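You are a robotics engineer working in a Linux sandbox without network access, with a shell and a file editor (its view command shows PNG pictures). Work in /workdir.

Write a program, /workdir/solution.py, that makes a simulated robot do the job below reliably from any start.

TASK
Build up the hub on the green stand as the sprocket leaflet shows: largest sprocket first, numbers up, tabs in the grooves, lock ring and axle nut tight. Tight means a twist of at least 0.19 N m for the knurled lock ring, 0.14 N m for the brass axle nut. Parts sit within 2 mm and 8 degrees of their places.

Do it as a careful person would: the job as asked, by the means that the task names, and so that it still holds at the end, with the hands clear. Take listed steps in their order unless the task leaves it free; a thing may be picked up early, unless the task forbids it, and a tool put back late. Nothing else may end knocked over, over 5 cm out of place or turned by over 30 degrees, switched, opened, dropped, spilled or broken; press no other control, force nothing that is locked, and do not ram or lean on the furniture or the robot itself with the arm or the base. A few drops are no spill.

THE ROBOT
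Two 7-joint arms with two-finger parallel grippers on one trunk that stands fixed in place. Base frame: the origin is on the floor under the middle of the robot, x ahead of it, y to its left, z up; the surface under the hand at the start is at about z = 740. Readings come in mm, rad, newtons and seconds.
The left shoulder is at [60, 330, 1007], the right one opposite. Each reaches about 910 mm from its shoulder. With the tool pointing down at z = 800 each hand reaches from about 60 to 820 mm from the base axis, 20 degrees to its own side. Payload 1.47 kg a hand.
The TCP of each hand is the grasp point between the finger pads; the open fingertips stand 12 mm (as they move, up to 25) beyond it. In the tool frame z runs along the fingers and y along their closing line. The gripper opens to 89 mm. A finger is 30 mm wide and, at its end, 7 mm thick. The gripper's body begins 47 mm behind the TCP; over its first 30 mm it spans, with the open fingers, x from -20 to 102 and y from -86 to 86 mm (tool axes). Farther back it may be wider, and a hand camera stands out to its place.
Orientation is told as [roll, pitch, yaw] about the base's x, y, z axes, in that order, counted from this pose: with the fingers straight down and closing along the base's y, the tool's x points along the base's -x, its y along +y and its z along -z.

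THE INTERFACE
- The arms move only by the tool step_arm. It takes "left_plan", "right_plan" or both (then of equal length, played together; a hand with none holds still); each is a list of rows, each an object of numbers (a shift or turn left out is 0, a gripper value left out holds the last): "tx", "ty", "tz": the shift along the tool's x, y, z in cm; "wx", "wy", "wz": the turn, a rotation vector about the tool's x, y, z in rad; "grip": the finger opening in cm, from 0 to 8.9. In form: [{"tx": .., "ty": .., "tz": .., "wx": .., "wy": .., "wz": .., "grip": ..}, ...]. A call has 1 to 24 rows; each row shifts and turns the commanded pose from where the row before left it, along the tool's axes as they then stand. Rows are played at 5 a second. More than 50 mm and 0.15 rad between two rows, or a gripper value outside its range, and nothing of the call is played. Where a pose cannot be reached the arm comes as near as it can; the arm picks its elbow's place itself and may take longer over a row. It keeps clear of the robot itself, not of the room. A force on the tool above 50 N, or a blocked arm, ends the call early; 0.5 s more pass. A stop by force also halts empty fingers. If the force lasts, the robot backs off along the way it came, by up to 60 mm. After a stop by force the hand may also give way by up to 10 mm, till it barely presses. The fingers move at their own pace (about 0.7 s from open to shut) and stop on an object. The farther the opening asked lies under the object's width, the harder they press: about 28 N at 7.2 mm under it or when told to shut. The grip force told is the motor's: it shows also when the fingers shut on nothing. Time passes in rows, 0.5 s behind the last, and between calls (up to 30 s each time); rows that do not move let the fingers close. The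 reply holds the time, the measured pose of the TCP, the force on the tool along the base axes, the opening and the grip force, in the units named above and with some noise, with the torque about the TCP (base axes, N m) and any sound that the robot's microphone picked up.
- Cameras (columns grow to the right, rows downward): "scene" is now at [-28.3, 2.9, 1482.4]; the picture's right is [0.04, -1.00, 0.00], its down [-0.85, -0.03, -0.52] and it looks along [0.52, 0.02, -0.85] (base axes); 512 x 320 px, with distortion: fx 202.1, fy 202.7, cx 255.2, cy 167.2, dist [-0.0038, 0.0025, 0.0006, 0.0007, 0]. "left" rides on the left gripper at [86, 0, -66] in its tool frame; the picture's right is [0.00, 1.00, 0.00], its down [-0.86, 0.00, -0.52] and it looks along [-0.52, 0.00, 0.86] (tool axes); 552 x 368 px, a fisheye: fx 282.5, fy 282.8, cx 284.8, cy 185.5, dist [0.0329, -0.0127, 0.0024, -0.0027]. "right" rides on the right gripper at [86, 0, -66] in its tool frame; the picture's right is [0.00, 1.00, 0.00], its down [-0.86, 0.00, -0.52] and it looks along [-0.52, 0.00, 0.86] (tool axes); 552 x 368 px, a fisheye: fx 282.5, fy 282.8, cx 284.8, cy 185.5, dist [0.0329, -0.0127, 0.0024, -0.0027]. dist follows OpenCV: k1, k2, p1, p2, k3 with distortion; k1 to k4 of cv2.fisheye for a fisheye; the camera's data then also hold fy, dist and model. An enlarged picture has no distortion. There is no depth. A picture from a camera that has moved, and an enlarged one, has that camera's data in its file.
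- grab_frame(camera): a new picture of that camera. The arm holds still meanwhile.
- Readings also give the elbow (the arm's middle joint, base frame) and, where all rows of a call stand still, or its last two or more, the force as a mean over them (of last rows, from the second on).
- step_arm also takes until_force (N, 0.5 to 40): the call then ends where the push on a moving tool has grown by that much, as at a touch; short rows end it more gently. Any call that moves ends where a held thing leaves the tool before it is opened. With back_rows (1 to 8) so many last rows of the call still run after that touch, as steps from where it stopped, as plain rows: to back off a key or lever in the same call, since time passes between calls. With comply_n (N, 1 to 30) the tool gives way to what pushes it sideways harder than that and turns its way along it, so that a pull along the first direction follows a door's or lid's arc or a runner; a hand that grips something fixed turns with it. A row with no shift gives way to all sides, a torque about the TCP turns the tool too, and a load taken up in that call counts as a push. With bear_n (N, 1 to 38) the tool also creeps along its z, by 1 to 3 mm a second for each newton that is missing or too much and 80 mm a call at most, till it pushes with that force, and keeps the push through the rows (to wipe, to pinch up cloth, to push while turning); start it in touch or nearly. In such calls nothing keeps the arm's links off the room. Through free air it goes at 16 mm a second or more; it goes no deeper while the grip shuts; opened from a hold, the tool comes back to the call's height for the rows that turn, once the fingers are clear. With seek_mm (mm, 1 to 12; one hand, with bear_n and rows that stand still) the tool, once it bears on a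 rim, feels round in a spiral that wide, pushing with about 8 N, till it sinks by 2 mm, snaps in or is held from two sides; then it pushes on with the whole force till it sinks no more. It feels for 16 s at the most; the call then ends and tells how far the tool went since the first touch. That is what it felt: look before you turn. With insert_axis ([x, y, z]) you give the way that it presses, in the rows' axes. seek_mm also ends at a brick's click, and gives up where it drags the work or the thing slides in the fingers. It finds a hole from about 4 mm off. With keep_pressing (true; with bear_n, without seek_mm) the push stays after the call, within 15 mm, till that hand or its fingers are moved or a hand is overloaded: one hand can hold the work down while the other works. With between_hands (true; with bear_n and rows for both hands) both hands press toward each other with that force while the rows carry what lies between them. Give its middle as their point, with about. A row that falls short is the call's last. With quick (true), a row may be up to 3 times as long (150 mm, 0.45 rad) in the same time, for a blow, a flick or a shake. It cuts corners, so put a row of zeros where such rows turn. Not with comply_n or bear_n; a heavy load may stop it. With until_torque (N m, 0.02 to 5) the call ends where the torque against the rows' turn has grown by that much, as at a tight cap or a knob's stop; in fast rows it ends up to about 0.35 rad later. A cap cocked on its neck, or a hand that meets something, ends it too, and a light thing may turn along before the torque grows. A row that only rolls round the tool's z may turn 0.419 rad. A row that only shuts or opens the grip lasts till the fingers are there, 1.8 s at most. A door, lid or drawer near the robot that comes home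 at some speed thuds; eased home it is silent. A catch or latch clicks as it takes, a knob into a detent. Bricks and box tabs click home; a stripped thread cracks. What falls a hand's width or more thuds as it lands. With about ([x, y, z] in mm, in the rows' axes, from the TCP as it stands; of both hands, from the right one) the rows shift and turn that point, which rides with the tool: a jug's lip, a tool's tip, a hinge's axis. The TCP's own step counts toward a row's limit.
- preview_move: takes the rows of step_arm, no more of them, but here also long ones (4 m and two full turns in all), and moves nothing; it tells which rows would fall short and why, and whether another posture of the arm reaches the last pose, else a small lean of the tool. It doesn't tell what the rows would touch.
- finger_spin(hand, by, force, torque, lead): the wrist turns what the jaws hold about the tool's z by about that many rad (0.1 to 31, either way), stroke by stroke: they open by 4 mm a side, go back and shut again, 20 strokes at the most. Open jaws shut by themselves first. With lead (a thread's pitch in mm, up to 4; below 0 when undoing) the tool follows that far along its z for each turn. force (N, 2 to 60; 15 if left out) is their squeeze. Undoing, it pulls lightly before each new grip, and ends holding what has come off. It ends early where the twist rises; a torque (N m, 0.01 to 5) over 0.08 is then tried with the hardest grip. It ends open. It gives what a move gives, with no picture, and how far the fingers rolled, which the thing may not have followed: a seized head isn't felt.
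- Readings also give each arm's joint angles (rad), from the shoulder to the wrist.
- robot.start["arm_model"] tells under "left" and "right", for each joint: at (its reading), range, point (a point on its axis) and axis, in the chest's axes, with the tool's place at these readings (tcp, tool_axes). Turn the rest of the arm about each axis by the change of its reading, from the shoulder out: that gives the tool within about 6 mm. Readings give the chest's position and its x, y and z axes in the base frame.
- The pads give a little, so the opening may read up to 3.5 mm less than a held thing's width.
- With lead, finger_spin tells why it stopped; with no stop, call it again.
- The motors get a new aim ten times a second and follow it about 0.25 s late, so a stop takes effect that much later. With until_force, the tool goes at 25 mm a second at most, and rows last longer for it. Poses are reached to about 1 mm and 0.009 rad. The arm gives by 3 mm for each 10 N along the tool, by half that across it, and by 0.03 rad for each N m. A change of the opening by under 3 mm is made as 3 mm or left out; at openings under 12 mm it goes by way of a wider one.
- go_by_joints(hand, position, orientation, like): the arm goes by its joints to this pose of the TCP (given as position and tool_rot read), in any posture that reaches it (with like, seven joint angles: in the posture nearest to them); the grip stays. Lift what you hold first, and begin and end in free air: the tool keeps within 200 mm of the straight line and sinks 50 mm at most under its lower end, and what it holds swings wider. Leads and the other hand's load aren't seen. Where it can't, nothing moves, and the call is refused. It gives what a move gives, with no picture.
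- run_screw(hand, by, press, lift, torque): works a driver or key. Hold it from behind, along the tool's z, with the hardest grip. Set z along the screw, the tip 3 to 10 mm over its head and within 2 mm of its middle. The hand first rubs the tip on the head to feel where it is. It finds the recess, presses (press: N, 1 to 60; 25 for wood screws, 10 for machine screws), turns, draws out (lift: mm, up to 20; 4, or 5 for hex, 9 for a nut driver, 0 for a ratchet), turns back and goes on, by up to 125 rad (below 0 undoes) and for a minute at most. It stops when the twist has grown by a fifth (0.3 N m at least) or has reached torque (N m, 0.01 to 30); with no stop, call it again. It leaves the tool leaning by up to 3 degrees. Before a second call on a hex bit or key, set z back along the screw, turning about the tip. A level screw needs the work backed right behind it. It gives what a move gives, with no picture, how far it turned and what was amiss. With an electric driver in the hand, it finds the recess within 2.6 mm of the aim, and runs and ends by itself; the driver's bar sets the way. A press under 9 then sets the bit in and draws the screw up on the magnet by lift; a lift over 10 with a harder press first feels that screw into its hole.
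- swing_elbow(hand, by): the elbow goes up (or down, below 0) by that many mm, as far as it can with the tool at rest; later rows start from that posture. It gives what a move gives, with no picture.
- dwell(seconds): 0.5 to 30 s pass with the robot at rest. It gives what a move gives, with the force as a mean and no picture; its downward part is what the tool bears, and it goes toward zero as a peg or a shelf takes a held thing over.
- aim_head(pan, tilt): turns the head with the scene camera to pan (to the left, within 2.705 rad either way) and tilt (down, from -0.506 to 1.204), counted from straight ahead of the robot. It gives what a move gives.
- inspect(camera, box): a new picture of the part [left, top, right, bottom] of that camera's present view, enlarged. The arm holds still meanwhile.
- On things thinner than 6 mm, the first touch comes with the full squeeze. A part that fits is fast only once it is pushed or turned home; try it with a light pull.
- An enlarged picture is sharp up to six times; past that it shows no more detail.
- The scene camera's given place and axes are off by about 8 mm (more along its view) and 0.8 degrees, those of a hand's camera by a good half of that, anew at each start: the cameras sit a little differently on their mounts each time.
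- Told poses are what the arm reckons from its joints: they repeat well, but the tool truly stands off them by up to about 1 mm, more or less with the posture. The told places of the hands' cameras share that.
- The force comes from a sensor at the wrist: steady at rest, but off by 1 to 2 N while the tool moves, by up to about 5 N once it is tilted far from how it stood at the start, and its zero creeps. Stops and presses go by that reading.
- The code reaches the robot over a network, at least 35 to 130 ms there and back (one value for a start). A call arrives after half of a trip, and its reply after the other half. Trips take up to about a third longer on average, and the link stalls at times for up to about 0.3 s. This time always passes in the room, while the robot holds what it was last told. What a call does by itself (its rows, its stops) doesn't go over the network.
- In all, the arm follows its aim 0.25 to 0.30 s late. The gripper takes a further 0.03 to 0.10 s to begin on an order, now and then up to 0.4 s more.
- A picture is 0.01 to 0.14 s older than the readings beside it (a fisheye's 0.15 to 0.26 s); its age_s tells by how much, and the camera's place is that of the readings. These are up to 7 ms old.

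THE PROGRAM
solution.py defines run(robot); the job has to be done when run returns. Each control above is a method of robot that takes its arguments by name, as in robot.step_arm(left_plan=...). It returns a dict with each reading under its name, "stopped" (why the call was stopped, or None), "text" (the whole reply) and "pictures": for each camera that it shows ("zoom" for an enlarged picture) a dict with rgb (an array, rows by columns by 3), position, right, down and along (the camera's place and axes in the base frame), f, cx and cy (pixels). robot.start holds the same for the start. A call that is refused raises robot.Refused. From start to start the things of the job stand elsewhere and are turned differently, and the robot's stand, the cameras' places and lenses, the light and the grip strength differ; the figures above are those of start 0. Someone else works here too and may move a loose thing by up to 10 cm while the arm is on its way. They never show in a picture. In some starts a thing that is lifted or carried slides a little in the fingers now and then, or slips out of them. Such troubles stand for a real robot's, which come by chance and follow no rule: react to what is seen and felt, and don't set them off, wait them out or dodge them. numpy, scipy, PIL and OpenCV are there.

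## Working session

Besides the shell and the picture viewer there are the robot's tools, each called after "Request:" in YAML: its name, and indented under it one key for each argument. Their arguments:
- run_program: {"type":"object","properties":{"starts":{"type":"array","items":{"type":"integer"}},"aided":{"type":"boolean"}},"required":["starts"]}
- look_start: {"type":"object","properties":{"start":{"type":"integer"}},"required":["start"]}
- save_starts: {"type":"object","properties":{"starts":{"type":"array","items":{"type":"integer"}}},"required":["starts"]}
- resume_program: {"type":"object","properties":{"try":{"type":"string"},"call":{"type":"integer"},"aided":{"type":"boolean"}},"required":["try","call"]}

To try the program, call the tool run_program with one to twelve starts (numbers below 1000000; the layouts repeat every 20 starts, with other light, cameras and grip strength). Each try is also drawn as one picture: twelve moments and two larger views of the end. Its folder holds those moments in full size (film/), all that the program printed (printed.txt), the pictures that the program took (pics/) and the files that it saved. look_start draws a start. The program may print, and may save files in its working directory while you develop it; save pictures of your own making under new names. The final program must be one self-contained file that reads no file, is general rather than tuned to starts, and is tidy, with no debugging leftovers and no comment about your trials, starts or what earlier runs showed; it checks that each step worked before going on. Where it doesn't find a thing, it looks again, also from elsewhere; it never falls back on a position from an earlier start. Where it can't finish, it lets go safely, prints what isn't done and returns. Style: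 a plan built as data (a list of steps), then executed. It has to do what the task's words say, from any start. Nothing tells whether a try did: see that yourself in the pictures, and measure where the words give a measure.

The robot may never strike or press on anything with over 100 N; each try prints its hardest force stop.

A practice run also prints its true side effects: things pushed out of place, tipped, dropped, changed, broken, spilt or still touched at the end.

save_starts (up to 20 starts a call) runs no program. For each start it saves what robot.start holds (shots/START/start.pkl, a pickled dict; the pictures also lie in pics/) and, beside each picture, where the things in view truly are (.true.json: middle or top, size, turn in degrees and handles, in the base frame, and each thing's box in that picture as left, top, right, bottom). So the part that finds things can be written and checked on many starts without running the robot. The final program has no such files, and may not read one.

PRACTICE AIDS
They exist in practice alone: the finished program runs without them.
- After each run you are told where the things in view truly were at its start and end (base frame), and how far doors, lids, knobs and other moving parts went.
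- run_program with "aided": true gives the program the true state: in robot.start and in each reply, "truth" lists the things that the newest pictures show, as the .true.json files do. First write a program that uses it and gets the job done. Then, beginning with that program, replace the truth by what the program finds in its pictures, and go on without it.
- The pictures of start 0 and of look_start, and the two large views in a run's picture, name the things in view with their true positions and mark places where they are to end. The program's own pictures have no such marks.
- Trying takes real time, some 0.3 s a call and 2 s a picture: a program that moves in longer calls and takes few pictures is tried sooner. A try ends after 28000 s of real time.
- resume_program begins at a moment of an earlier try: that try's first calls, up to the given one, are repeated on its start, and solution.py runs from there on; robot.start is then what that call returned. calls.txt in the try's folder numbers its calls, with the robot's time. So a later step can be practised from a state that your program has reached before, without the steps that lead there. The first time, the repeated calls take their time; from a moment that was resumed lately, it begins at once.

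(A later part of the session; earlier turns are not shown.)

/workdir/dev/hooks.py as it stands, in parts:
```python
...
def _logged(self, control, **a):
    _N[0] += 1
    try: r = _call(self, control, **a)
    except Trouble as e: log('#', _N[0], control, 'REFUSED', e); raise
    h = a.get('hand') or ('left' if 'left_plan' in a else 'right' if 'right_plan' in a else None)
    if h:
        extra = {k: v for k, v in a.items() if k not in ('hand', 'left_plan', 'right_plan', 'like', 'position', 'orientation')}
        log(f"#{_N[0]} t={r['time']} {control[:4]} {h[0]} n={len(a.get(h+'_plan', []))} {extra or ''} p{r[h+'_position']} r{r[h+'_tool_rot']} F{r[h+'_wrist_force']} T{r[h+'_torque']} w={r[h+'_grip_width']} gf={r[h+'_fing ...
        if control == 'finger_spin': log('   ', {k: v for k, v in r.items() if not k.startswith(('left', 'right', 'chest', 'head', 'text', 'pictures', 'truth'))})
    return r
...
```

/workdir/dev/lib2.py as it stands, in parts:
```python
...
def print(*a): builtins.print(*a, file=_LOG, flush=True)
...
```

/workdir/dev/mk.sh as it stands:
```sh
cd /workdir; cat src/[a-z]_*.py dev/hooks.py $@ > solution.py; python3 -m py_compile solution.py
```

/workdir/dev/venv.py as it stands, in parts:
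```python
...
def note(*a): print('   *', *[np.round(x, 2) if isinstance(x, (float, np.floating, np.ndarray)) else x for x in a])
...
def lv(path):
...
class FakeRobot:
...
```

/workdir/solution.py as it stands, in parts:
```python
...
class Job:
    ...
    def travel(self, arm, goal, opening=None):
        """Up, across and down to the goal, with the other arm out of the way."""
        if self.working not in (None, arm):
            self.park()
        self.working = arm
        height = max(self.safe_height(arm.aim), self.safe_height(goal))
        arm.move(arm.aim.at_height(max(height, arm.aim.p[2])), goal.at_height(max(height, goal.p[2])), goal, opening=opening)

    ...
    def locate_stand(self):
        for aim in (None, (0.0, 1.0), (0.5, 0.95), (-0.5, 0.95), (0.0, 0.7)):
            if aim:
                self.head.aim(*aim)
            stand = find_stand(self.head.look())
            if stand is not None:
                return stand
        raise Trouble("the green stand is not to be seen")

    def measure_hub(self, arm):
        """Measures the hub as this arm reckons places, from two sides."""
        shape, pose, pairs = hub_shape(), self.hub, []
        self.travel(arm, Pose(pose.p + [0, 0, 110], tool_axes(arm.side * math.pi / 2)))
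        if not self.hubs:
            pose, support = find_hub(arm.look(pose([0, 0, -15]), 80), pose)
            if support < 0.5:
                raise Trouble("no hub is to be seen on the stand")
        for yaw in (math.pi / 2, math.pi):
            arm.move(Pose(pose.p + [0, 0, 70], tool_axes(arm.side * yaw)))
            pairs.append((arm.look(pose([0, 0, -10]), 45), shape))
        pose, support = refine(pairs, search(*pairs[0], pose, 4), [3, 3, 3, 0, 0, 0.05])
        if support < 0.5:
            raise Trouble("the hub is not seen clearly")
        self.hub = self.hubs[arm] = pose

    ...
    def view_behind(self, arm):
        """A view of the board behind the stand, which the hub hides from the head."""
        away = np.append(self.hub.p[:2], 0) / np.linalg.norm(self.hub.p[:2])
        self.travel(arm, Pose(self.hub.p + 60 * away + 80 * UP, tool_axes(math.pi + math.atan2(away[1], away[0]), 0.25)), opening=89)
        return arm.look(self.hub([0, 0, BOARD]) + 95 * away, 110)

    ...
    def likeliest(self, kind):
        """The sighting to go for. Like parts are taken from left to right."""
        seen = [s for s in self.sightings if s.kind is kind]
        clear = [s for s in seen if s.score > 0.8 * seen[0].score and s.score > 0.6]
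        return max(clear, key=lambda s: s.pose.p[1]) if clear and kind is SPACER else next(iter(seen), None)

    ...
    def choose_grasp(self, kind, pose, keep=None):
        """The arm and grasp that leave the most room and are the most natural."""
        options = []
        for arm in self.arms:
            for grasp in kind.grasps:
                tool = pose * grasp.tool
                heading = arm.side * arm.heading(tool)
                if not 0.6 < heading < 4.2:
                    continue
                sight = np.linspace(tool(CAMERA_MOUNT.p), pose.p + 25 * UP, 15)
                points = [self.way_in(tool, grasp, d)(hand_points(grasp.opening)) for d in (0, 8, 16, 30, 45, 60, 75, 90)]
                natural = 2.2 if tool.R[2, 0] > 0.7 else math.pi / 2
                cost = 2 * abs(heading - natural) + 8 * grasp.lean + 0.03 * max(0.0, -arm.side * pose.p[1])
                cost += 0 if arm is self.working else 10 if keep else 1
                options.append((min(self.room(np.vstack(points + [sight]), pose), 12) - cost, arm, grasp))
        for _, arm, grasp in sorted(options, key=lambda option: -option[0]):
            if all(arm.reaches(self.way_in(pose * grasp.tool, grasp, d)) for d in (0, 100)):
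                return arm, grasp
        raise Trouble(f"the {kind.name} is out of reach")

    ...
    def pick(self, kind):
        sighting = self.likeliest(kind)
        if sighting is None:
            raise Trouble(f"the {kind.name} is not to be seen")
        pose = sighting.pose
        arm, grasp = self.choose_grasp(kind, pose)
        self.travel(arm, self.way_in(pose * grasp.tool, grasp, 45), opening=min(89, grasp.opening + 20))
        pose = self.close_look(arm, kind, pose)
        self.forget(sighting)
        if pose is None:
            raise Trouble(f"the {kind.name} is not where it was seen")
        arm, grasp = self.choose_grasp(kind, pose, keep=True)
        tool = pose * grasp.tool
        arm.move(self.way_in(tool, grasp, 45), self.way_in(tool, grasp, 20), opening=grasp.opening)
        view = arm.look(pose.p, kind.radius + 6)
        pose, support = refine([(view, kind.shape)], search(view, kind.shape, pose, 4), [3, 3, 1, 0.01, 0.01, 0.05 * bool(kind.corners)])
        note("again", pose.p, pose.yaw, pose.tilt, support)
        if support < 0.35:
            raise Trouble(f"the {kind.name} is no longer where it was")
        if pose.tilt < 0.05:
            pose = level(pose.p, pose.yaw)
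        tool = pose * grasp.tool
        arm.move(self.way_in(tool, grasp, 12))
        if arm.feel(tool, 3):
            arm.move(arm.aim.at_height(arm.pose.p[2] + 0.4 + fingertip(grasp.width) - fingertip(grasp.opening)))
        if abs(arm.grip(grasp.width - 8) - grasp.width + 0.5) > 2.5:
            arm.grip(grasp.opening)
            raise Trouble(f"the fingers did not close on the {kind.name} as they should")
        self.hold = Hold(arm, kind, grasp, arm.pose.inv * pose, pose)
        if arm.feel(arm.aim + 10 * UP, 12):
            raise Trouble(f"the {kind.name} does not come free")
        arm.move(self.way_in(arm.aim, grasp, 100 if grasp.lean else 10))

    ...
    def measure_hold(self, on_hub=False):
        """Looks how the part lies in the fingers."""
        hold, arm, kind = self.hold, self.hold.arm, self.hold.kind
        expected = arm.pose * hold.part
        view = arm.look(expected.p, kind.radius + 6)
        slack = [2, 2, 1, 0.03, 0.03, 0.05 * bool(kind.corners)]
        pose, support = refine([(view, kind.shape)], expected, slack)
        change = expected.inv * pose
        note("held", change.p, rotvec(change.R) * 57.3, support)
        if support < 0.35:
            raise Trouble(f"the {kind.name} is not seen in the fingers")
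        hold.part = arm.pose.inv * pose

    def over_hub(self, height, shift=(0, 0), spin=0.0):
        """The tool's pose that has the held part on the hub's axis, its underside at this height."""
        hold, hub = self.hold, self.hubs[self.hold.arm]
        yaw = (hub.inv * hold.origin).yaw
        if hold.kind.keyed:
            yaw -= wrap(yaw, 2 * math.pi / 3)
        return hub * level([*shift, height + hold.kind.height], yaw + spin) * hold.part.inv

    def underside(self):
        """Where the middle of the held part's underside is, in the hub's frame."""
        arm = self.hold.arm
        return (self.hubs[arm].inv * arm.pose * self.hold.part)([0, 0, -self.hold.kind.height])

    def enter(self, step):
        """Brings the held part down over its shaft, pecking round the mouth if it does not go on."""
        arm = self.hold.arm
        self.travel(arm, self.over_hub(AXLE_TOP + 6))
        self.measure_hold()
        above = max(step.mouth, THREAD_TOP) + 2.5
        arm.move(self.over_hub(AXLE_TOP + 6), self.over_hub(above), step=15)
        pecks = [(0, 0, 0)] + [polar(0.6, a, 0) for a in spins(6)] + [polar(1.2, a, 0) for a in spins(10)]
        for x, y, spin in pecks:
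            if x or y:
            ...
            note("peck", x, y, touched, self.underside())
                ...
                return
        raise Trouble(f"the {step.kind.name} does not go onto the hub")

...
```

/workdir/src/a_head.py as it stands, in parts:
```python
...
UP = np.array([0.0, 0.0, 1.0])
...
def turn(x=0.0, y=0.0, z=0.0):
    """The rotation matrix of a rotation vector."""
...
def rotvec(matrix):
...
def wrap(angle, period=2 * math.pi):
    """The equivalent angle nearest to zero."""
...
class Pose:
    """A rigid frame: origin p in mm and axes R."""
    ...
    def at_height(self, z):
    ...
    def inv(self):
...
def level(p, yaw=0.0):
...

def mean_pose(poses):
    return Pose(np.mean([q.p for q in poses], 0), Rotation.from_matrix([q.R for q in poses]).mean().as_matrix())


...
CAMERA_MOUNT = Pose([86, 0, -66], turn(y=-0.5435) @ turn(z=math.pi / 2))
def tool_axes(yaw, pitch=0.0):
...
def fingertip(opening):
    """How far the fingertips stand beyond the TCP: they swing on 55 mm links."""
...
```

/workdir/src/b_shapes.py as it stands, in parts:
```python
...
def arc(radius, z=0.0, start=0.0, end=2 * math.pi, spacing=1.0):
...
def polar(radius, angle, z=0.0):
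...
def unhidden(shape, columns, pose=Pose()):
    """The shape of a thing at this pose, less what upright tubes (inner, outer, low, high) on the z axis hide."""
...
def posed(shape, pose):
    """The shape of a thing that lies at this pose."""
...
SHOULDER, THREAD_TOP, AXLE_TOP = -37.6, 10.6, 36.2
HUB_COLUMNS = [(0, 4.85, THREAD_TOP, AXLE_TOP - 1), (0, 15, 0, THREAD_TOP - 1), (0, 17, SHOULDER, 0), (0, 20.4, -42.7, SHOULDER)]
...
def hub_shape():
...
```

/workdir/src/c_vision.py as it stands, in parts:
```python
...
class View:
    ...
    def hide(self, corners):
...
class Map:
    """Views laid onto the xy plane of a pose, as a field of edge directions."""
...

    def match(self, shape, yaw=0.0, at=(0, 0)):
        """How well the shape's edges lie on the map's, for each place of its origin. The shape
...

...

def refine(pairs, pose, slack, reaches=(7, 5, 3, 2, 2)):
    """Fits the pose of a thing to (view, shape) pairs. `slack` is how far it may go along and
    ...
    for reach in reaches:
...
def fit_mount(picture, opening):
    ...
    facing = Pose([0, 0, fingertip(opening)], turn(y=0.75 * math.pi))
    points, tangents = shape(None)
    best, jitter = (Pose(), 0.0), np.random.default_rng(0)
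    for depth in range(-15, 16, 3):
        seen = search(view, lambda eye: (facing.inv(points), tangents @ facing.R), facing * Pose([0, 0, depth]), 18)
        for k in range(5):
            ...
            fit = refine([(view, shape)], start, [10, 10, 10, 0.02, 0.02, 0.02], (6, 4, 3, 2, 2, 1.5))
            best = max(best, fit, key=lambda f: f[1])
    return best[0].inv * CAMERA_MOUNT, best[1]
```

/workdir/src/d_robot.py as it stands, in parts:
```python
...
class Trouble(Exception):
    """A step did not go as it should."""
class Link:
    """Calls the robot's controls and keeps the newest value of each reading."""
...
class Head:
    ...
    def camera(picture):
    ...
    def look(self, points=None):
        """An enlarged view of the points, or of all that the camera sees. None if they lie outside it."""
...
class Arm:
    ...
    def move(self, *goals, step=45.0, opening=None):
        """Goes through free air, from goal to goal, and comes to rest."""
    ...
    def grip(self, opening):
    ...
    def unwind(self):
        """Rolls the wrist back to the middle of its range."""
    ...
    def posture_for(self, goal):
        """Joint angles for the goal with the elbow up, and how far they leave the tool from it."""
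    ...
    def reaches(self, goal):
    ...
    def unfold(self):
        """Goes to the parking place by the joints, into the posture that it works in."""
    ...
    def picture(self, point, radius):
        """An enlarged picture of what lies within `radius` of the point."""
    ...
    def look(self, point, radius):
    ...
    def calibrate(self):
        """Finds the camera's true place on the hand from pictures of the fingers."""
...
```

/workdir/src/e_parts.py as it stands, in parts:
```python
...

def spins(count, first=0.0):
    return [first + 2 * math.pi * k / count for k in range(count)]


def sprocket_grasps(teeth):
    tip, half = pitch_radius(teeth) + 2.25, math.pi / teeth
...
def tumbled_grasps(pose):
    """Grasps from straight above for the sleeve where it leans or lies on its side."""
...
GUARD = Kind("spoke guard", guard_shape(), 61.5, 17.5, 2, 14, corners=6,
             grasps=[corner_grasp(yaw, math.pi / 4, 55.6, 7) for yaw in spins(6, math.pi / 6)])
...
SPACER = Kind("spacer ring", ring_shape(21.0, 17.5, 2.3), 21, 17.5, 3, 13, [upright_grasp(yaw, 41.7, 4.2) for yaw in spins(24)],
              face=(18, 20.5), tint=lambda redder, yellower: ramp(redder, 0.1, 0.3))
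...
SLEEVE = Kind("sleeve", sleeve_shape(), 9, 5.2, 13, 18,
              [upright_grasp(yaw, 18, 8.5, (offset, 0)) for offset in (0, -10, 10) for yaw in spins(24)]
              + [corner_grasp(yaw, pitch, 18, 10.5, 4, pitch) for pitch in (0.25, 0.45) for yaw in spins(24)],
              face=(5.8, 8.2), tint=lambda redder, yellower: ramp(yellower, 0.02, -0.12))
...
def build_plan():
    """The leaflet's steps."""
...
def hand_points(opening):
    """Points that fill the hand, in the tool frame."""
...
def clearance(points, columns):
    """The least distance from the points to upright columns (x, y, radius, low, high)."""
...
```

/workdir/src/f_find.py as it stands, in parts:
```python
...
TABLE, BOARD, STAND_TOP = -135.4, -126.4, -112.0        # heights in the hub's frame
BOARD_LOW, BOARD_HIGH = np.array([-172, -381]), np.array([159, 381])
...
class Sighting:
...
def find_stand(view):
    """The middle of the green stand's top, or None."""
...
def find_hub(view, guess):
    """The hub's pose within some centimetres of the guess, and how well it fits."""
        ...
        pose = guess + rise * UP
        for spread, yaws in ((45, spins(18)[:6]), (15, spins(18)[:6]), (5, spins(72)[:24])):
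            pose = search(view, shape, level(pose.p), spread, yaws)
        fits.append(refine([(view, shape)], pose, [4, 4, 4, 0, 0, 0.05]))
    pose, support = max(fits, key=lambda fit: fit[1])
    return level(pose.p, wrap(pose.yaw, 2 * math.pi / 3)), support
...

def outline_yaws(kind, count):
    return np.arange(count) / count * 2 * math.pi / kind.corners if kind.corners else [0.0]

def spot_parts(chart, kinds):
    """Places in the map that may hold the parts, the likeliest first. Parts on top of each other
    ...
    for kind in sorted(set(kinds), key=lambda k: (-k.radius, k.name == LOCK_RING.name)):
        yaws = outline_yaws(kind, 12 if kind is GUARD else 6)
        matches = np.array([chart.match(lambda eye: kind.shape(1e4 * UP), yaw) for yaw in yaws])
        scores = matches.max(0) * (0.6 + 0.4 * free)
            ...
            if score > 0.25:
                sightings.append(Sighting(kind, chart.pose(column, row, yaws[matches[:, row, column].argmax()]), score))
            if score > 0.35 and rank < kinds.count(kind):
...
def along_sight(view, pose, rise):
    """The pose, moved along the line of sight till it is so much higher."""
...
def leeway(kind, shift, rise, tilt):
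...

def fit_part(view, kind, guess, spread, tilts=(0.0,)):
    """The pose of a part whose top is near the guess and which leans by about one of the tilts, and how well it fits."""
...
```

```bash
cd /workdir && python3 - <<'E'
p='src/c_vision.py'; s=open(p).read()
a=s.index('    def match(self, shape'); b=s.index('def refine(')
s=s[:a]+'''    def match(self, shape):
        """How well the shape's edges lie on the map's, for each place of its origin. The shape
        is drawn as the camera would see it in the middle."""
        (points, tangents), eye = shape(self.eye), self.eye
        ends = [eye[:2] + (q - eye)[:, :2] * (eye[2] / (eye[2] - q[:, 2:])) for q in (points, points + 0.1 * tangents)]
        angle = 2 * np.arctan2(*(ends[1] - ends[0]).T[::-1])
        cells = np.round(ends[0] / self.cell).astype(int)
        size = np.abs(cells).max(initial=1)
        stamp = np.zeros((2 * size + 1, 2 * size + 1, 2), np.float32)
        np.add.at(stamp, tuple((cells + size).T[::-1]), -np.stack([np.cos(angle), np.sin(angle)], 1) / max(len(cells), 1))
        return sum(cv2.filter2D(self.field[..., k], -1, stamp[..., k], borderType=cv2.BORDER_CONSTANT) for k in (0, 1))

    def pose(self, column, row):
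        return self.plane * Pose([*(np.array([column, row]) - self.half) * self.cell, 0])


def search(view, shape, guess, spread, variants=(Pose(),)):
    """The best place for the shape in the plane of `guess`, within `spread` mm, and the best of its variants."""
    radius = np.linalg.norm(shape(guess.inv(view.camera.p))[0], axis=1).max(initial=1)
    chart = Map([view], guess, radius + spread, float(np.clip((radius + spread) / 110, 0.3, 0.7)))
    n = int(spread / chart.cell)
    low, best = chart.half[0] - n, (-1.0, guess)
    for variant in variants:
        scores = chart.match(posed(shape, variant))[low:low + 2 * n + 1, low:low + 2 * n + 1]
        _, score, _, (column, row) = cv2.minMaxLoc(scores)
        if score > best[0]:
            best = score, chart.pose(column + low, row + low) * variant
    return best[1]


def best_of(fits):
    return max(fits, key=lambda fit: fit[1])


'''+s[b:]
s=s.replace("            best = max(best, fit, key=lambda f: f[1])\n","            best = best_of([best, fit])\n")
s=s.replace('''    points, tangents = shape(None)
    best, jitter''','''    best, jitter''').replace("lambda eye: (facing.inv(points), tangents @ facing.R)","posed(shape, facing.inv)")
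open(p,'w').write(s)

p='src/a_head.py'; s=open(p).read()
s=s.replace('''def mean_pose(''','''def spins(count, first=0.0, period=2 * math.pi):
    return [first + period * k / count for k in range(count)]


def yawed(yaws):
    return [level([0, 0, 0], yaw) for yaw in yaws]


def mean_pose(''')
open(p,'w').write(s)
p='src/e_parts.py'; s=open(p).read()
s=s.replace('''def spins(count, first=0.0):
    return [first + 2 * math.pi * k / count for k in range(count)]


''','')
open(p,'w').write(s)

p='src/f_find.py'; s=open(p).read()
s=s.replace('''        for spread, yaws in ((45, spins(18)[:6]), (15, spins(18)[:6]), (5, spins(72)[:24])):
            pose = search(view, shape, level(pose.p), spread, yaws)''','''        for spread, count in ((45, 6), (15, 6), (5, 24)):
            pose = search(view, shape, level(pose.p), spread, yawed(spins(count, period=2 * math.pi / 3)))''')
s=s.replace("pose, support = max(fits, key=lambda fit: fit[1])","pose, support = best_of(fits)")
a=s.index('def outline_yaws'); b=s.index('def spot_parts')
s=s[:a]+'''def outline_turns(kind, count):
    """Turns that tell the part's outline apart."""
    return yawed(spins(count * (2 if kind is GUARD else 1), period=2 * math.pi / kind.corners) if kind.corners else [0.0])


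'''+s[b:]
s=s.replace('''        yaws = outline_yaws(kind, 12 if kind is GUARD else 6)
        matches = np.array([chart.match(lambda eye: kind.shape(1e4 * UP), yaw) for yaw in yaws])''','''        turns, outline = outline_turns(kind, 6), kind.shape(1e4 * UP)
        matches = np.array([chart.match(posed(lambda eye: outline, variant)) for variant in turns])''')
s=s.replace("chart.pose(column, row, yaws[matches[:, row, column].argmax()]), score))","chart.pose(column, row) * turns[matches[:, row, column].argmax()], score))")
a=s.index('def fit_part(')
s=s[:a]+'''def fit_part(view, kind, guess, spread, tilt=0.0, shape=None):
    """The pose of a part that lies near the guess and leans by about this much, and how well it fits."""
    shape, middle = shape or kind.shape, Pose([0, 0, -kind.height / 2])
    falls = spins(1 if tilt == 0 else 16 if tilt < 1 else 36)
    stances = [middle * Pose(R=turn(tilt * math.cos(fall), tilt * math.sin(fall))) * middle.inv for fall in falls]
    pose = search(view, shape, guess, spread, [stance * spin for stance in stances for spin in outline_turns(kind, 10)])
    if kind.keyed:
        pose = search(view, shape, pose, 1.5, yawed(spins(kind.corners)))
    return refine([(view, shape)], pose, leeway(kind, 3, 2, 0.15 if tilt else 0.02))
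'''
open(p,'w').write(s)
E
cat > src/g_job.py <<'E'


# ---------------------------------------------------------------- the job

HOVER, CLOSE = 65.0, 25.0   # how far back from a grasp the hand takes its two looks


@dataclass
class Hold:
    arm: Arm
    kind: Kind
    grasp: Grasp
    part: Pose      # in the tool frame
    origin: Pose    # where the part was taken from
    hub: Pose       # as this arm reckons it
    yaw: float = 0  # the part's turn on the hub


class Job:
    def __init__(self, robot, plan):
        self.link, self.plan, self.done = Link(robot), plan, 0
        self.head = Head(self.link)
        self.arms = [Arm(self.link, "left"), Arm(self.link, "right")]
        self.hub, self.hubs, self.head_error = None, {}, np.zeros(3)
        self.sightings, self.pegs, self.hold, self.working = [], [], None, None

    # ---- getting about

    def safe_height(self, tool):
        """The tool's height at which the hand, and what it holds, pass over the axle."""
        return self.hub.p[2] + AXLE_TOP + 14 - (hand_points(18) @ tool.R[2]).min()

    def travel(self, arm, goal, opening=None):
        """Up, across and down to the goal, with the other arm out of the way."""
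        if self.working not in (None, arm):
            self.park()
        self.working = arm
        way = [goal.at_height(max(goal.p[2], arm.aim.p[2])), goal]
        if np.linalg.norm((goal.p - arm.aim.p)[:2]) > 30 or np.linalg.norm(rotvec(goal.R @ arm.aim.R.T)) > 0.3:
            height = max(self.safe_height(arm.aim), self.safe_height(goal))
            way = [pose.at_height(max(height, pose.p[2])) for pose in (arm.aim, goal)] + [goal]
        arm.move(*way, opening=opening)

    def park(self):
        if self.working:
            self.travel(self.working, self.working.parking)
        self.working = None

    # ---- the hub

    def locate_stand(self):
        for aim in (None, (0.0, 1.0), (0.5, 0.95), (-0.5, 0.95), (0.0, 0.7)):
            if aim:
                self.head.aim(*aim)
            stand = find_stand(self.head.look())
            if stand is not None:
                return stand
        raise Trouble("the green stand is not to be seen")

    def measure_hub(self, arm):
        """Measures the hub as this arm reckons places, from another side if need be."""
        shape = hub_shape()
        for heading in (1.57, 2.4, 3.14):
            axes, pose = tool_axes(arm.side * heading), self.hub
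            if not self.hubs:
                self.travel(arm, Pose(pose.p + 110 * UP, axes))
                pose, support = find_hub(arm.look(pose([0, 0, -15]), 80), pose)
                if support < 0.5:
                    continue
            self.travel(arm, Pose(pose.p + 70 * UP, axes))
            view = arm.look(pose([0, 0, -10]), 45)
            pose, support = refine([(view, shape)], search(view, shape, pose, 4), [3, 3, 3, 0, 0, 0.05])
            if support > 0.5:
                self.hub = self.hubs[arm] = pose
                return
        raise Trouble("the hub is not seen clearly")

    def prepare(self):
        for arm in self.arms:
            arm.unfold()
        stand = self.locate_stand()
        self.hub = level(stand - STAND_TOP * UP)
        tiles = self.head_tiles()
        for arm in self.arms:
            self.travel(arm, Pose(self.hub.p + [-60, arm.side * 60, 130], tool_axes(arm.side * math.pi / 2)))
            arm.calibrate()
            self.measure_hub(arm)
        self.head_error = (stand - self.hub.p) * [1, 1, 0]
        self.survey(tiles, self.view_behind(self.arms[1]))

    def stack(self, count):
        """The first parts of the plan in their places, as tubes in the hub's frame."""
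        return [(0, step.kind.radius, step.seat, step.top) for step in self.plan[:count]]

    def bulk(self, count):
        """The stand and the hub with so many parts on, as tubes in the hub's frame."""
        return [(0, 60, BOARD, STAND_TOP), (0, 29, STAND_TOP, SHOULDER)] + HUB_COLUMNS + self.stack(count)

    # ---- finding parts

    def head_tiles(self):
        corners = [[(x + i * 260, y + j * 350, BOARD) for i in (0, 1) for j in (0, 1)] for x in (-250, -10) for y in (-500, -170, 160)]
        views = [self.head.look(self.hub(tile) + self.head_error) for tile in corners]
        return [view for view in views if view]

    def view_behind(self, arm):
        """A view of the board behind the stand, which the hub hides from the head."""
        away = np.append(self.hub.p[:2], 0) / np.linalg.norm(self.hub.p[:2])
        self.travel(arm, Pose(self.hub.p + 60 * away + 80 * UP, tool_axes(math.pi + math.atan2(away[1], away[0]), 0.25)), opening=89)
        return arm.look(self.hub([0, 0, BOARD]) + 95 * away, 110)

    def survey(self, tiles, behind):
        kinds = [step.kind for step in self.plan[self.done:]]
        plane = self.hub * Pose([0, 0, BOARD + 13])
        for view in tiles:
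            view.camera = view.camera + -self.head_error
        for view in tiles + [behind]:
            for _, radius, low, high in self.bulk(self.done)[1:]:
                view.hide(self.hub(np.vstack([arc(radius, z, spacing=4)[0] for z in (low, high)])))
        self.sightings = spot_parts(Map(tiles, plane, (240, 490), 0.7), kinds)
        self.sightings += spot_parts(Map([behind], plane * Pose([90, 0, 0]), 110, 0.5), kinds)
        for sighting in self.sightings:
            if self.hub.inv(sighting.pose.p)[0] > BOARD_HIGH[0] + 6:
                sighting.score *= 0.6
        self.sightings.sort(key=lambda s: -s.score)

    def look_again(self):
        self.park()
        self.survey(self.head_tiles(), self.view_behind(self.arms[1]))

    def likeliest(self, kind):
        """The sighting to go for. Like parts are taken from left to right."""
        seen = [s for s in self.sightings if s.kind is kind]
        clear = [s for s in seen if s.score > 0.8 * seen[0].score and s.score > 0.6]
        return max(clear, key=lambda s: s.pose.p[1]) if clear and kind is SPACER else next(iter(seen), None)

    def forget(self, sighting):
        self.sightings = [s for s in self.sightings
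                          if s.kind is not sighting.kind or np.linalg.norm((s.pose.p - sighting.pose.p)[:2]) > s.kind.radius]

    # ---- choosing a grasp

    def loose_things(self):
        """The parts still on the board and the empty pegs, as columns."""
        return self.pegs + [(*s.pose.p[:2], s.kind.radius, 0, s.pose.p[2]) for s in self.sightings
                            if s.score > 0.45 or s is self.likeliest(s.kind)]

    def room(self, points, spare, built):
        """How far the points keep from the hub with so many parts on, from the loose things but the
        one at `spare`, and from the leaflet and clutter that slope up behind the board."""
        x, y, z = self.hub.p
        columns = [(x, y, radius, z + low, z + high) for _, radius, low, high in self.bulk(built)]
        columns += [column for column in self.loose_things() if math.dist(column[:2], spare[:2]) > column[2]]
        ahead, _, up = self.hub.inv(points).T
        return min(clearance(points, columns), (0.7 * (BOARD_HIGH[0] + up - BOARD - ahead)).min())

    def ground_clearance(self, points):
        """How far the points keep from the board and the table."""
        points = self.hub.inv(points)
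        beside = np.maximum(BOARD_LOW - points[:, :2], points[:, :2] - BOARD_HIGH).max(1)
        return min(np.maximum(beside, points[:, 2] - BOARD).min(), points[:, 2].min() - TABLE)

    @staticmethod
    def way_in(tool, grasp, distance):
        return tool + distance * (-tool.R[:, 2] if grasp.lean else UP)

    def swept(self, tool, grasp):
        """Points that the hand passes on its way to the grasp."""
        way = [self.way_in(tool, grasp, distance) for distance in np.linspace(0, HOVER, 6)]
        hand = hand_points(grasp.opening)
        return np.vstack([pose(hand) for pose in way + [way[-1] + rise * UP for rise in (20, 40, 60)]])

    def choose_grasp(self, kind, pose, built, stay=1):
        """The arm and grasp that leave the most room and are the most natural, and that room."""
        options = []
        for grasp in tumbled_grasps(pose) if kind is SLEEVE and pose.tilt > 0.2 else kind.grasps:
            tool = pose * grasp.tool
            sight = np.linspace(tool(CAMERA_MOUNT.p), pose.p + 25 * UP, 15)
            room = min(self.room(np.vstack([self.swept(tool, grasp), sight]), pose.p, built), 12)
            ground = min(self.ground_clearance(tool(hand_points(grasp.opening))), 2)
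            natural = 2.2 if tool.R[2, 0] > 0.7 else math.pi / 2
            for arm in self.arms:
                cost = 2 * abs(arm.side * arm.heading(tool) - natural) + 0.03 * max(0.0, -arm.side * pose.p[1])
                cost += 8 * grasp.lean + 0.3 * abs(grasp.tool.inv.p[0]) + stay * (arm is not self.working)
                options.append((room + 6 * ground - cost, arm, grasp, room))
        for _, arm, grasp, room in sorted(options, key=lambda option: -option[0]):
            if all(arm.reaches(self.way_in(pose * grasp.tool, grasp, distance)) for distance in (0, 100)):
                return arm, grasp, room
        raise Trouble(f"the {kind.name} is out of reach")

    # ---- picking

    def first_look(self, view, kind, guess):
        """The pose of a part that stands on its peg, or on the board or the table, or leans somewhere."""
        tops = [BOARD + kind.perch, BOARD + kind.height, TABLE + kind.height]
        guesses = [along_sight(view, level(guess.p), self.hub.p[2] + top - guess.p[2]) for top in tops]
        pose, support = best_of(fit_part(view, kind, start, 20) for start in guesses)
        if support < 0.6:
            tilts = (0.3, 0.55, 0.8, math.pi / 2) if kind is SLEEVE else (0.15, 0.3)
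            pose, support = best_of([(pose, support)] + [fit_part(view, kind, start, 20, tilt) for tilt in tilts for start in guesses[::2]])
        note("look", kind.name, pose.p, pose.yaw, pose.tilt, support)
        if support < 0.4:
            raise Trouble(f"the {kind.name} is not where it was seen")
        return pose

    @staticmethod
    def second_look(far, near, kind, pose):
        """The part's pose from both looks, which together tell its height."""
        pairs, tilt = [(far, kind.shape), (near, kind.shape)], 0.1 if pose.tilt > 0.06 else 0.01
        pose, both = best_of(refine(pairs, along_sight(far, pose, rise), leeway(kind, 3, 2, tilt)) for rise in range(-9, 10, 3))
        pose, support = refine(pairs[1:], pose, leeway(kind, 1, 0.01, 0.002))
        note("again", pose.p, pose.yaw, pose.tilt, both, support)
        if support < 0.35:
            raise Trouble(f"the {kind.name} is no longer where it was")
        return pose if pose.tilt > 0.06 else level(pose.p, pose.yaw)

    def pick(self, kind):
        sighting = self.likeliest(kind)
        if sighting is None:
            raise Trouble(f"the {kind.name} is not to be seen")
        pose = sighting.pose
        self.forget(sighting)
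        arm, grasp, _ = self.choose_grasp(kind, pose, self.done)
        self.travel(arm, self.way_in(pose * grasp.tool, grasp, HOVER), opening=min(89, grasp.opening + 20))
        far = arm.look(pose.p, kind.radius + 22)
        pose = self.first_look(far, kind, pose)
        arm, grasp, room = self.choose_grasp(kind, pose, self.done, stay=10)
        note("grasp", arm.name, arm.heading(pose * grasp.tool), grasp.lean, grasp.tool.inv.p, room)
        self.travel(arm, self.way_in(pose * grasp.tool, grasp, HOVER), opening=grasp.opening)
        arm.move(self.way_in(pose * grasp.tool, grasp, CLOSE))
        pose = self.second_look(far, arm.look(pose.p, kind.radius + 9), kind, pose)
        self.take(arm, kind, grasp, pose)

    def take(self, arm, kind, grasp, pose):
        tool = pose * grasp.tool
        arm.move(self.way_in(tool, grasp, 14))
        if arm.feel(tool, 3):
            arm.move(arm.aim.at_height(arm.pose.p[2] + 0.4 + fingertip(grasp.width) - fingertip(grasp.opening)))
        if abs(arm.grip(grasp.width - 8) - grasp.width + 0.5) > 2.5:
            raise Trouble(f"the fingers did not close on the {kind.name} as they should")
        self.hold = Hold(arm, kind, grasp, arm.pose.inv * pose, pose, self.hubs[arm])
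        if pose.p[2] > self.hub.p[2] + BOARD + kind.perch - 3:
            self.pegs.append((*pose.p[:2], min(kind.radius, 24), 0, pose.p[2]))
        if self.feel(arm.aim + 10 * UP, 12):
            raise Trouble(f"the {kind.name} does not come free")
        arm.move(self.way_in(arm.aim, grasp, HOVER - 10))

    def gripping(self):
        return abs(self.hold.arm.opening - self.hold.grasp.width) < 4

    def feel(self, goal, force, step=2.0):
        """A guarded move with a part in the fingers."""
        touched = self.hold.arm.feel(goal, force, step)
        if not self.gripping():
            raise Trouble(f"the {self.hold.kind.name} slipped out")
        return touched

    def let_go(self):
        arm, grasp = self.hold.arm, self.hold.grasp
        self.hold = None
        arm.grip(grasp.opening)
        arm.move(arm.aim + 45 * UP, step=20)

    # ---- setting aside

    def free_spot(self):
        """The tool's pose that has the held part, as it is turned now, on a free piece of the board."""
        hold, arm, things = self.hold, self.hold.arm, self.loose_things()
        lying = arm.aim * hold.part
        foot = lying([0, 0, -hold.kind.height]) - hold.kind.radius * math.sin(lying.tilt) * UP
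        spots = [self.hub([x, y, BOARD]) for x in np.arange(BOARD_LOW[0] + 35, BOARD_HIGH[0] - 60, 15)
                 for y in range(-300, 301, 15) if 180 < math.hypot(x, y) < 300]
        spots.sort(key=lambda spot: 0.02 * np.linalg.norm(spot - foot) - min(clearance(spot[None], things), hold.kind.radius + 25))
        for spot in spots:
            tool = arm.aim + (spot - foot)
            if self.room(self.swept(tool, hold.grasp), [0, 0], self.done) > 6 and arm.reaches(tool):
                return tool
        raise Trouble(f"there is no free place for the {hold.kind.name}")

    def put_down(self, tool):
        hold, arm = self.hold, self.hold.arm
        self.travel(arm, tool + 12 * UP)
        self.feel(tool + -2 * UP, 3, step=1.5)
        self.sightings.insert(0, Sighting(hold.kind, arm.pose * hold.part, 1.0))
        self.let_go()

    def clear_sleeve(self):
        """Moves the sleeve away if the sprockets would overhang it."""
        sighting = self.likeliest(SLEEVE)
        if sighting and self.choose_grasp(SLEEVE, sighting.pose, len(self.plan))[2] < 12:
            self.pick(SLEEVE)
            self.put_down(self.free_spot())

    # ---- fitting

    def over_hub(self, height, shift=(0, 0)):
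        """The tool's pose that has the held part on the hub's axis, its underside at this height."""
        hold = self.hold
        return hold.hub * level([*shift, height + hold.kind.height], hold.yaw) * hold.part.inv

    def underside(self):
        """Where the middle of the held part's underside is, in the hub's frame."""
        hold = self.hold
        return (hold.hub.inv * hold.arm.pose * hold.part)([0, 0, -hold.kind.height])

    def choose_turn(self):
        """Turns the part as little as its tabs and the arm's reach allow."""
        hold, arm = self.hold, self.hold.arm
        if hold.kind is SLEEVE and hold.part.inv(CAMERA_MOUNT.p)[2] < -SLEEVE.height / 2:
            hold.part = hold.part * Pose([0, 0, -SLEEVE.height], turn(x=math.pi))
        yaws = [(hold.hub.inv * hold.origin).yaw]
        if hold.kind.keyed:
            yaws = [yaws[0] - wrap(yaws[0], 2 * math.pi / 3)]
        hold.yaw = 0.0
        natural = arm.side * math.pi / 2 - arm.heading(self.over_hub(0))
        others = sorted(spins(3 if hold.kind.keyed else hold.kind.corners or 24), key=lambda yaw: abs(wrap(yaw - natural)))
        for hold.yaw in others if hold.kind is SLEEVE else yaws + others:
            if all(arm.reaches(self.over_hub(height)) for height in (SHOULDER / 2, AXLE_TOP + 40)):
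                return
        raise Trouble(f"the hub is out of reach with the {hold.kind.name}")

    def align(self):
        """Looks how the part lies in the fingers, and where the hub's top is in the same picture."""
        hold, arm, kind = self.hold, self.hold.arm, self.hold.kind
        expected, height = arm.pose * hold.part, self.underside()[2]
        view = arm.look(expected([0, 0, -8 * (kind.radius < 15)]), max(kind.radius + 8, 28))
        shape = unhidden(kind.shape, HUB_COLUMNS, hold.hub.inv * expected)
        pose, support = refine([(view, shape)], expected, leeway(kind, 2, 0.05 if kind is SLEEVE else 1, 0.03))
        if support < 0.55:
            pose, support = best_of([(pose, support)] + [
                refine([(view, shape)], search(view, shape, expected * Pose([0, 0, rise]), 10, self.slides(expected)), leeway(kind, 3, 3, 0.1))
                for rise in (0, -3, -6, 3)])
        change = arm.pose.inv * pose
        note("held", change.p - hold.part.p, rotvec(change.R @ hold.part.R.T) * 57.3, support)
        if support < 0.35:
            raise Trouble(f"the {kind.name} is not seen in the fingers")
        hold.part = arm.pose.inv * pose
        cover = (kind.bore - 0.5, kind.radius + 1, height, height + kind.height)
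        top = unhidden(hub_top_shape, HUB_COLUMNS + self.stack(self.done) + [cover])
        hub, support = refine([(view, top)], search(view, top, hold.hub, 2), [1, 1, 0.02, 0, 0, 0], (4, 3, 2, 2))
        note("hub", hub.p - self.hubs[arm].p, support)
        if support > 0.45:
            hold.hub = hub

    def slides(self, pose):
        """How a part at this pose may have swung about the closing line of the fingers."""
        axis = pose.R.T @ self.hold.arm.pose.R[:, 1]
        return [Pose(R=turn(*angle * axis)) for angle in np.arange(-0.4, 0.41, 0.05)]

    def offer(self, step):
        """Brings the held part to just above its shaft and lines it up."""
        arm = self.hold.arm
        self.choose_turn()
        self.travel(arm, self.over_hub(AXLE_TOP + 6))
        self.align()
        arm.move(self.over_hub(AXLE_TOP + 6))
        if step.mouth < AXLE_TOP:
            if self.feel(self.over_hub(THREAD_TOP + 3), 4, step=5):
                raise Trouble(f"the {step.kind.name} met the axle")
            arm.move(arm.aim)
            self.align()
            arm.move(self.over_hub(THREAD_TOP + 3))

    def enter(self, step):
        """Brings the held part down over its shaft, pecking round the mouth if it does not go on."""
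        arm = self.hold.arm
        self.offer(step)
        facing = arm.heading(arm.aim) - self.hold.hub.yaw
        pecks = [(0, 0)] + [polar(radius, facing + angle)[:2] for radius in (0.7, 1.4) for angle in np.radians([0, 180, 60, 240, 120, 300])]
        for shift in pecks:
            if any(shift):
                here = self.underside()
                arm.move(self.over_hub(here[2] + 2, here[:2]), self.over_hub(here[2] + 2, shift))
            touched = self.feel(self.over_hub(max(step.seat - 1, step.mouth - 7), shift), 4, step=1.5)
            note("peck", np.array(shift), touched, self.underside())
            if self.underside()[2] < max(step.mouth - 2.0, step.seat + 0.7):
                return shift
        raise Trouble(f"the {step.kind.name} does not go onto the hub")

    def slide_on(self, step):
        shift = self.enter(step)
        lowest = (self.hold.hub.inv * self.hold.arm.pose)(hand_points(self.hold.grasp.width))[:, 2].min()
        if step.seat < step.mouth - 6:
            self.feel(self.over_hub(step.seat - 1, shift), 4, step=2)
        note("down", self.underside(), step.seat)
        self.let_go()

    def screw_on(self, step):
        self.enter(step)
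        arm, start = self.hold.arm, self.hold.arm.pose.p[2]
        turned = 0.0
        for _ in range(5):
            reply = self.link("finger_spin", hand=arm.name, by=31, torque=step.torque, lead=1.0)
            turned += reply["fingers rolled"]
            arm.unwind()
            note("spun", turned / 6.283, self.underside())
            if reply["stopped"]:
                break
            arm.move(arm.aim.at_height(start - turned / (2 * math.pi)))
        self.let_go()

    def check(self, step, hub):
        arm, kind = self.working, step.kind
        view = arm.look(hub([0, 0, step.top]), kind.radius + 8)
        shape = unhidden(kind.shape, HUB_COLUMNS, Pose([0, 0, step.top]))
        fits = []
        for rise in (0, 1.5, 3, 5, 8):
            start = search(view, shape, hub * Pose([0, 0, step.top + rise]), 0.8, yawed(spins(3)) if kind.keyed else outline_turns(kind, 10))
            fits.append(refine([(view, shape)], start, leeway(kind, 0.02, 2, 0.02), (5, 3, 2, 2)))
        pose, support = best_of(fits)
        free, support2 = refine([(view, shape)], pose, leeway(kind, 2, 2, 0.02), (3, 2, 2))
        note("seat", kind.name, (hub.inv * pose).p[2] - step.top, pose.tilt * 57.3, (hub.inv * pose).yaw * 57.3, support, "free", (hub.inv * free).p - [0, 0, step.top], free.tilt * 57.3, support2)

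    def recover(self):
        if self.hold and self.gripping():
            self.put_down(self.hold.origin * self.hold.part.inv)
            return
        self.hold = None
        arm = self.working
        arm.grip(min(89, arm.opening + 14))
        arm.move(arm.aim + 45 * UP, step=20)
        self.look_again()

    def carry_out(self):
        self.prepare()
        try:
            self.clear_sleeve()
        except Trouble as trouble:
            note("TROUBLE", trouble)
            self.recover()
        while self.done < len(self.plan):
            step = self.plan[self.done]
            note("=====", self.done, step.kind.name)
            for attempt in range(3):
                try:
                    self.pick(step.kind)
                    hold = self.hold
                    (self.screw_on if step.torque else self.slide_on)(step)
                    self.check(step, hold.hub)
                    break
                except Trouble as trouble:
                    note("TROUBLE", trouble)
                    self.recover()
            else:
                print("gave up at", step.kind.name)
                break
            self.done += 1
        self.park()


def run(robot):
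    Job(robot, build_plan()).carry_out()
E
sh dev/mk.sh; cat > /tmp/v.py <<'E'
exec(open('/workdir/dev/venv.py').read())
for s in (0,1,4,6,10,11,13,16,2,3,5,7,8,9,12,15,17,18,19):
    d=glob.glob(f'runs/02[45]_start{s}')[0]; fs=[f for f in sorted(glob.glob(d+'/v*.pkl')) if int(f[-7:-4])>=38]
    J=Job(FakeRobot(s),build_plan()); w=lv(sorted(glob.glob(d+'/v*.pkl'))[1]); tr=np.round((w.tool.p[:2]-[35,10])/50)*50+[35,10]; J.hub=level([*tr,875.3]); J.hubs={a:J.hub for a in J.arms}
    v=lv(fs[0]); t0=time.time(); p=J.first_look(v,SLEEVE,level(v.z['P']))
    if len(fs)>1: p=J.second_look(v,lv(fs[1]),SLEEVE,p)
    for built in (19,0):
        a,g,room=J.choose_grasp(SLEEVE,p,built); T=p*g.tool
        print(s,built,(p.p-J.hub.p).round(),a.name,round(a.heading(T),2),g.lean,g.tool.inv.p.round(),'room',round(room,1),'ground',round(J.ground_clearance(T(hand_points(g.opening))),1),round(time.time()-t0,1))
        if room>=12: break
    J.hold=Hold(a,SLEEVE,g,g.tool.inv,p,J.hub); J.choose_turn(); T=J.over_hub(10); print('    at hub',round(a.heading(T),2),'pitch',round(math.asin(T.R[2,0]),2),a.posture_for(T)[0].round(2))
E
python3 /tmp/v.py 2>&1 | cut -c1-160
```

```text
   * look sleeve [251.83  39.68 755.82] 0.01 0.6 0.8
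   * again [251.92  38.8  756.3 ] 0.0 0.6 0.59 0.72
0 19 [-183.   79. -119.] left 0.03 0.0 [-6.  0. 15.] room 12 ground 1.9 1.6
    at hub 1.6 pitch 0.6 [ 0.96  0.07 -0.3   2.25  0.91  0.61 -1.59]
   * look sleeve [278.07 454.43 757.43] -0.0 0.0 0.67
   * again [278.45 456.95 753.52] -0.0 0.01 0.72 0.77
1 19 [-107.  397. -122.] left 1.57 0.0 [10.  0. 16.] room 12 ground 5.2 3.4
    at hub 1.57 pitch 0.0 [ 0.98 -0.12 -0.3   2.32 -0.04  0.93 -0.86]
   * look sleeve [623.94  74.51 761.93] -0.0 0.01 0.75
   * again [623.51  74.25 761.  ] 0.0 0.01 0.69 0.68
4 19 [  89.   14. -114.] left 1.31 0.0 [ 0.  0. 16.] room -0.9 ground 3.7 3.8
4 0 [  89.   14. -114.] left 3.14 0.0 [ 0.  0. 16.] room 12 ground 3.7 4.8
    at hub 1.57 pitch 0.0 [ 0.79  0.31 -0.3   1.81  0.11  1.04 -1.13]
   * look sleeve [304.38 189.33 754.  ] -0.0 0.02 0.74
   * again [304.06 190.09 753.21] -0.0 0.01 0.59 0.66
6 19 [-181.  280. -122.] left 3.14 0.0 [10.  0. 16.] room 12 ground 3.9 3.6
    at hub 1.57 pitch 0.0 [ 1.01  0.47 -0.3   1.59  0.15  1.11 -0.9 ]
   * look sleeve [203.7  -17.14 753.97] 0.0 0.01 0.84
   * again [203.64 -16.77 754.34] 0.0 0.02 0.73 0.73
10 19 [-181.   23. -121.] right -3.14 0.0 [10.  0. 16.] room 12 ground 4.4 3.2
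    at hub -1.57 pitch 0.0 [ 1.02 -0.07 -0.3   2.28 -0.03  0.93 -0.84]
   * look sleeve [484.9  111.56 763.91] 0.0 0.03 0.8
   * again [484.76 109.48 766.99] 0.0 0.03 0.63 0.7
11 19 [ -50.   99. -108.] right -1.57 0.0 [ 0.  0. 16.] room 12 ground 9.7 3.4
    at hub -1.57 pitch 0.0 [ 0.87  0.44 -0.3   1.63  0.14  1.09 -1.04]
   * look sleeve [304.3   84.94 760.57] 0.0 0.02 0.74
   * again [304.52  84.93 761.79] 0.0 0.02 0.65 0.71
13 19 [ -80.   75. -114.] left -0.26 0.0 [ 0.  0. 16.] room 11.0 ground 4.5 3.6
13 0 [ -80.   75. -114.] left 1.57 0.0 [ 0.  0. 16.] room 12 ground 4.5 4.5
    at hub 1.57 pitch 0.0 [ 1.08  0.02 -0.3   2.18  0.01  0.95 -0.8 ]
   * look sleeve [259.59 237.4  745.2 ] -0.04 1.58 0.53
   * again [260.1  239.05 742.43] -0.0 1.54 0.48 0.16
Traceback (most recent call last):
  File "/tmp/v.py", line 6, in <module>
    if len(fs)>1: p=J.second_look(v,lv(fs[1]),SLEEVE,p)
                    ~~~~~~~~~~~~~^^^^^^^^^^^^^^^^^^^^^^
  File "<string>", line 214, in second_look
Trouble: the sleeve is no longer where it was
```

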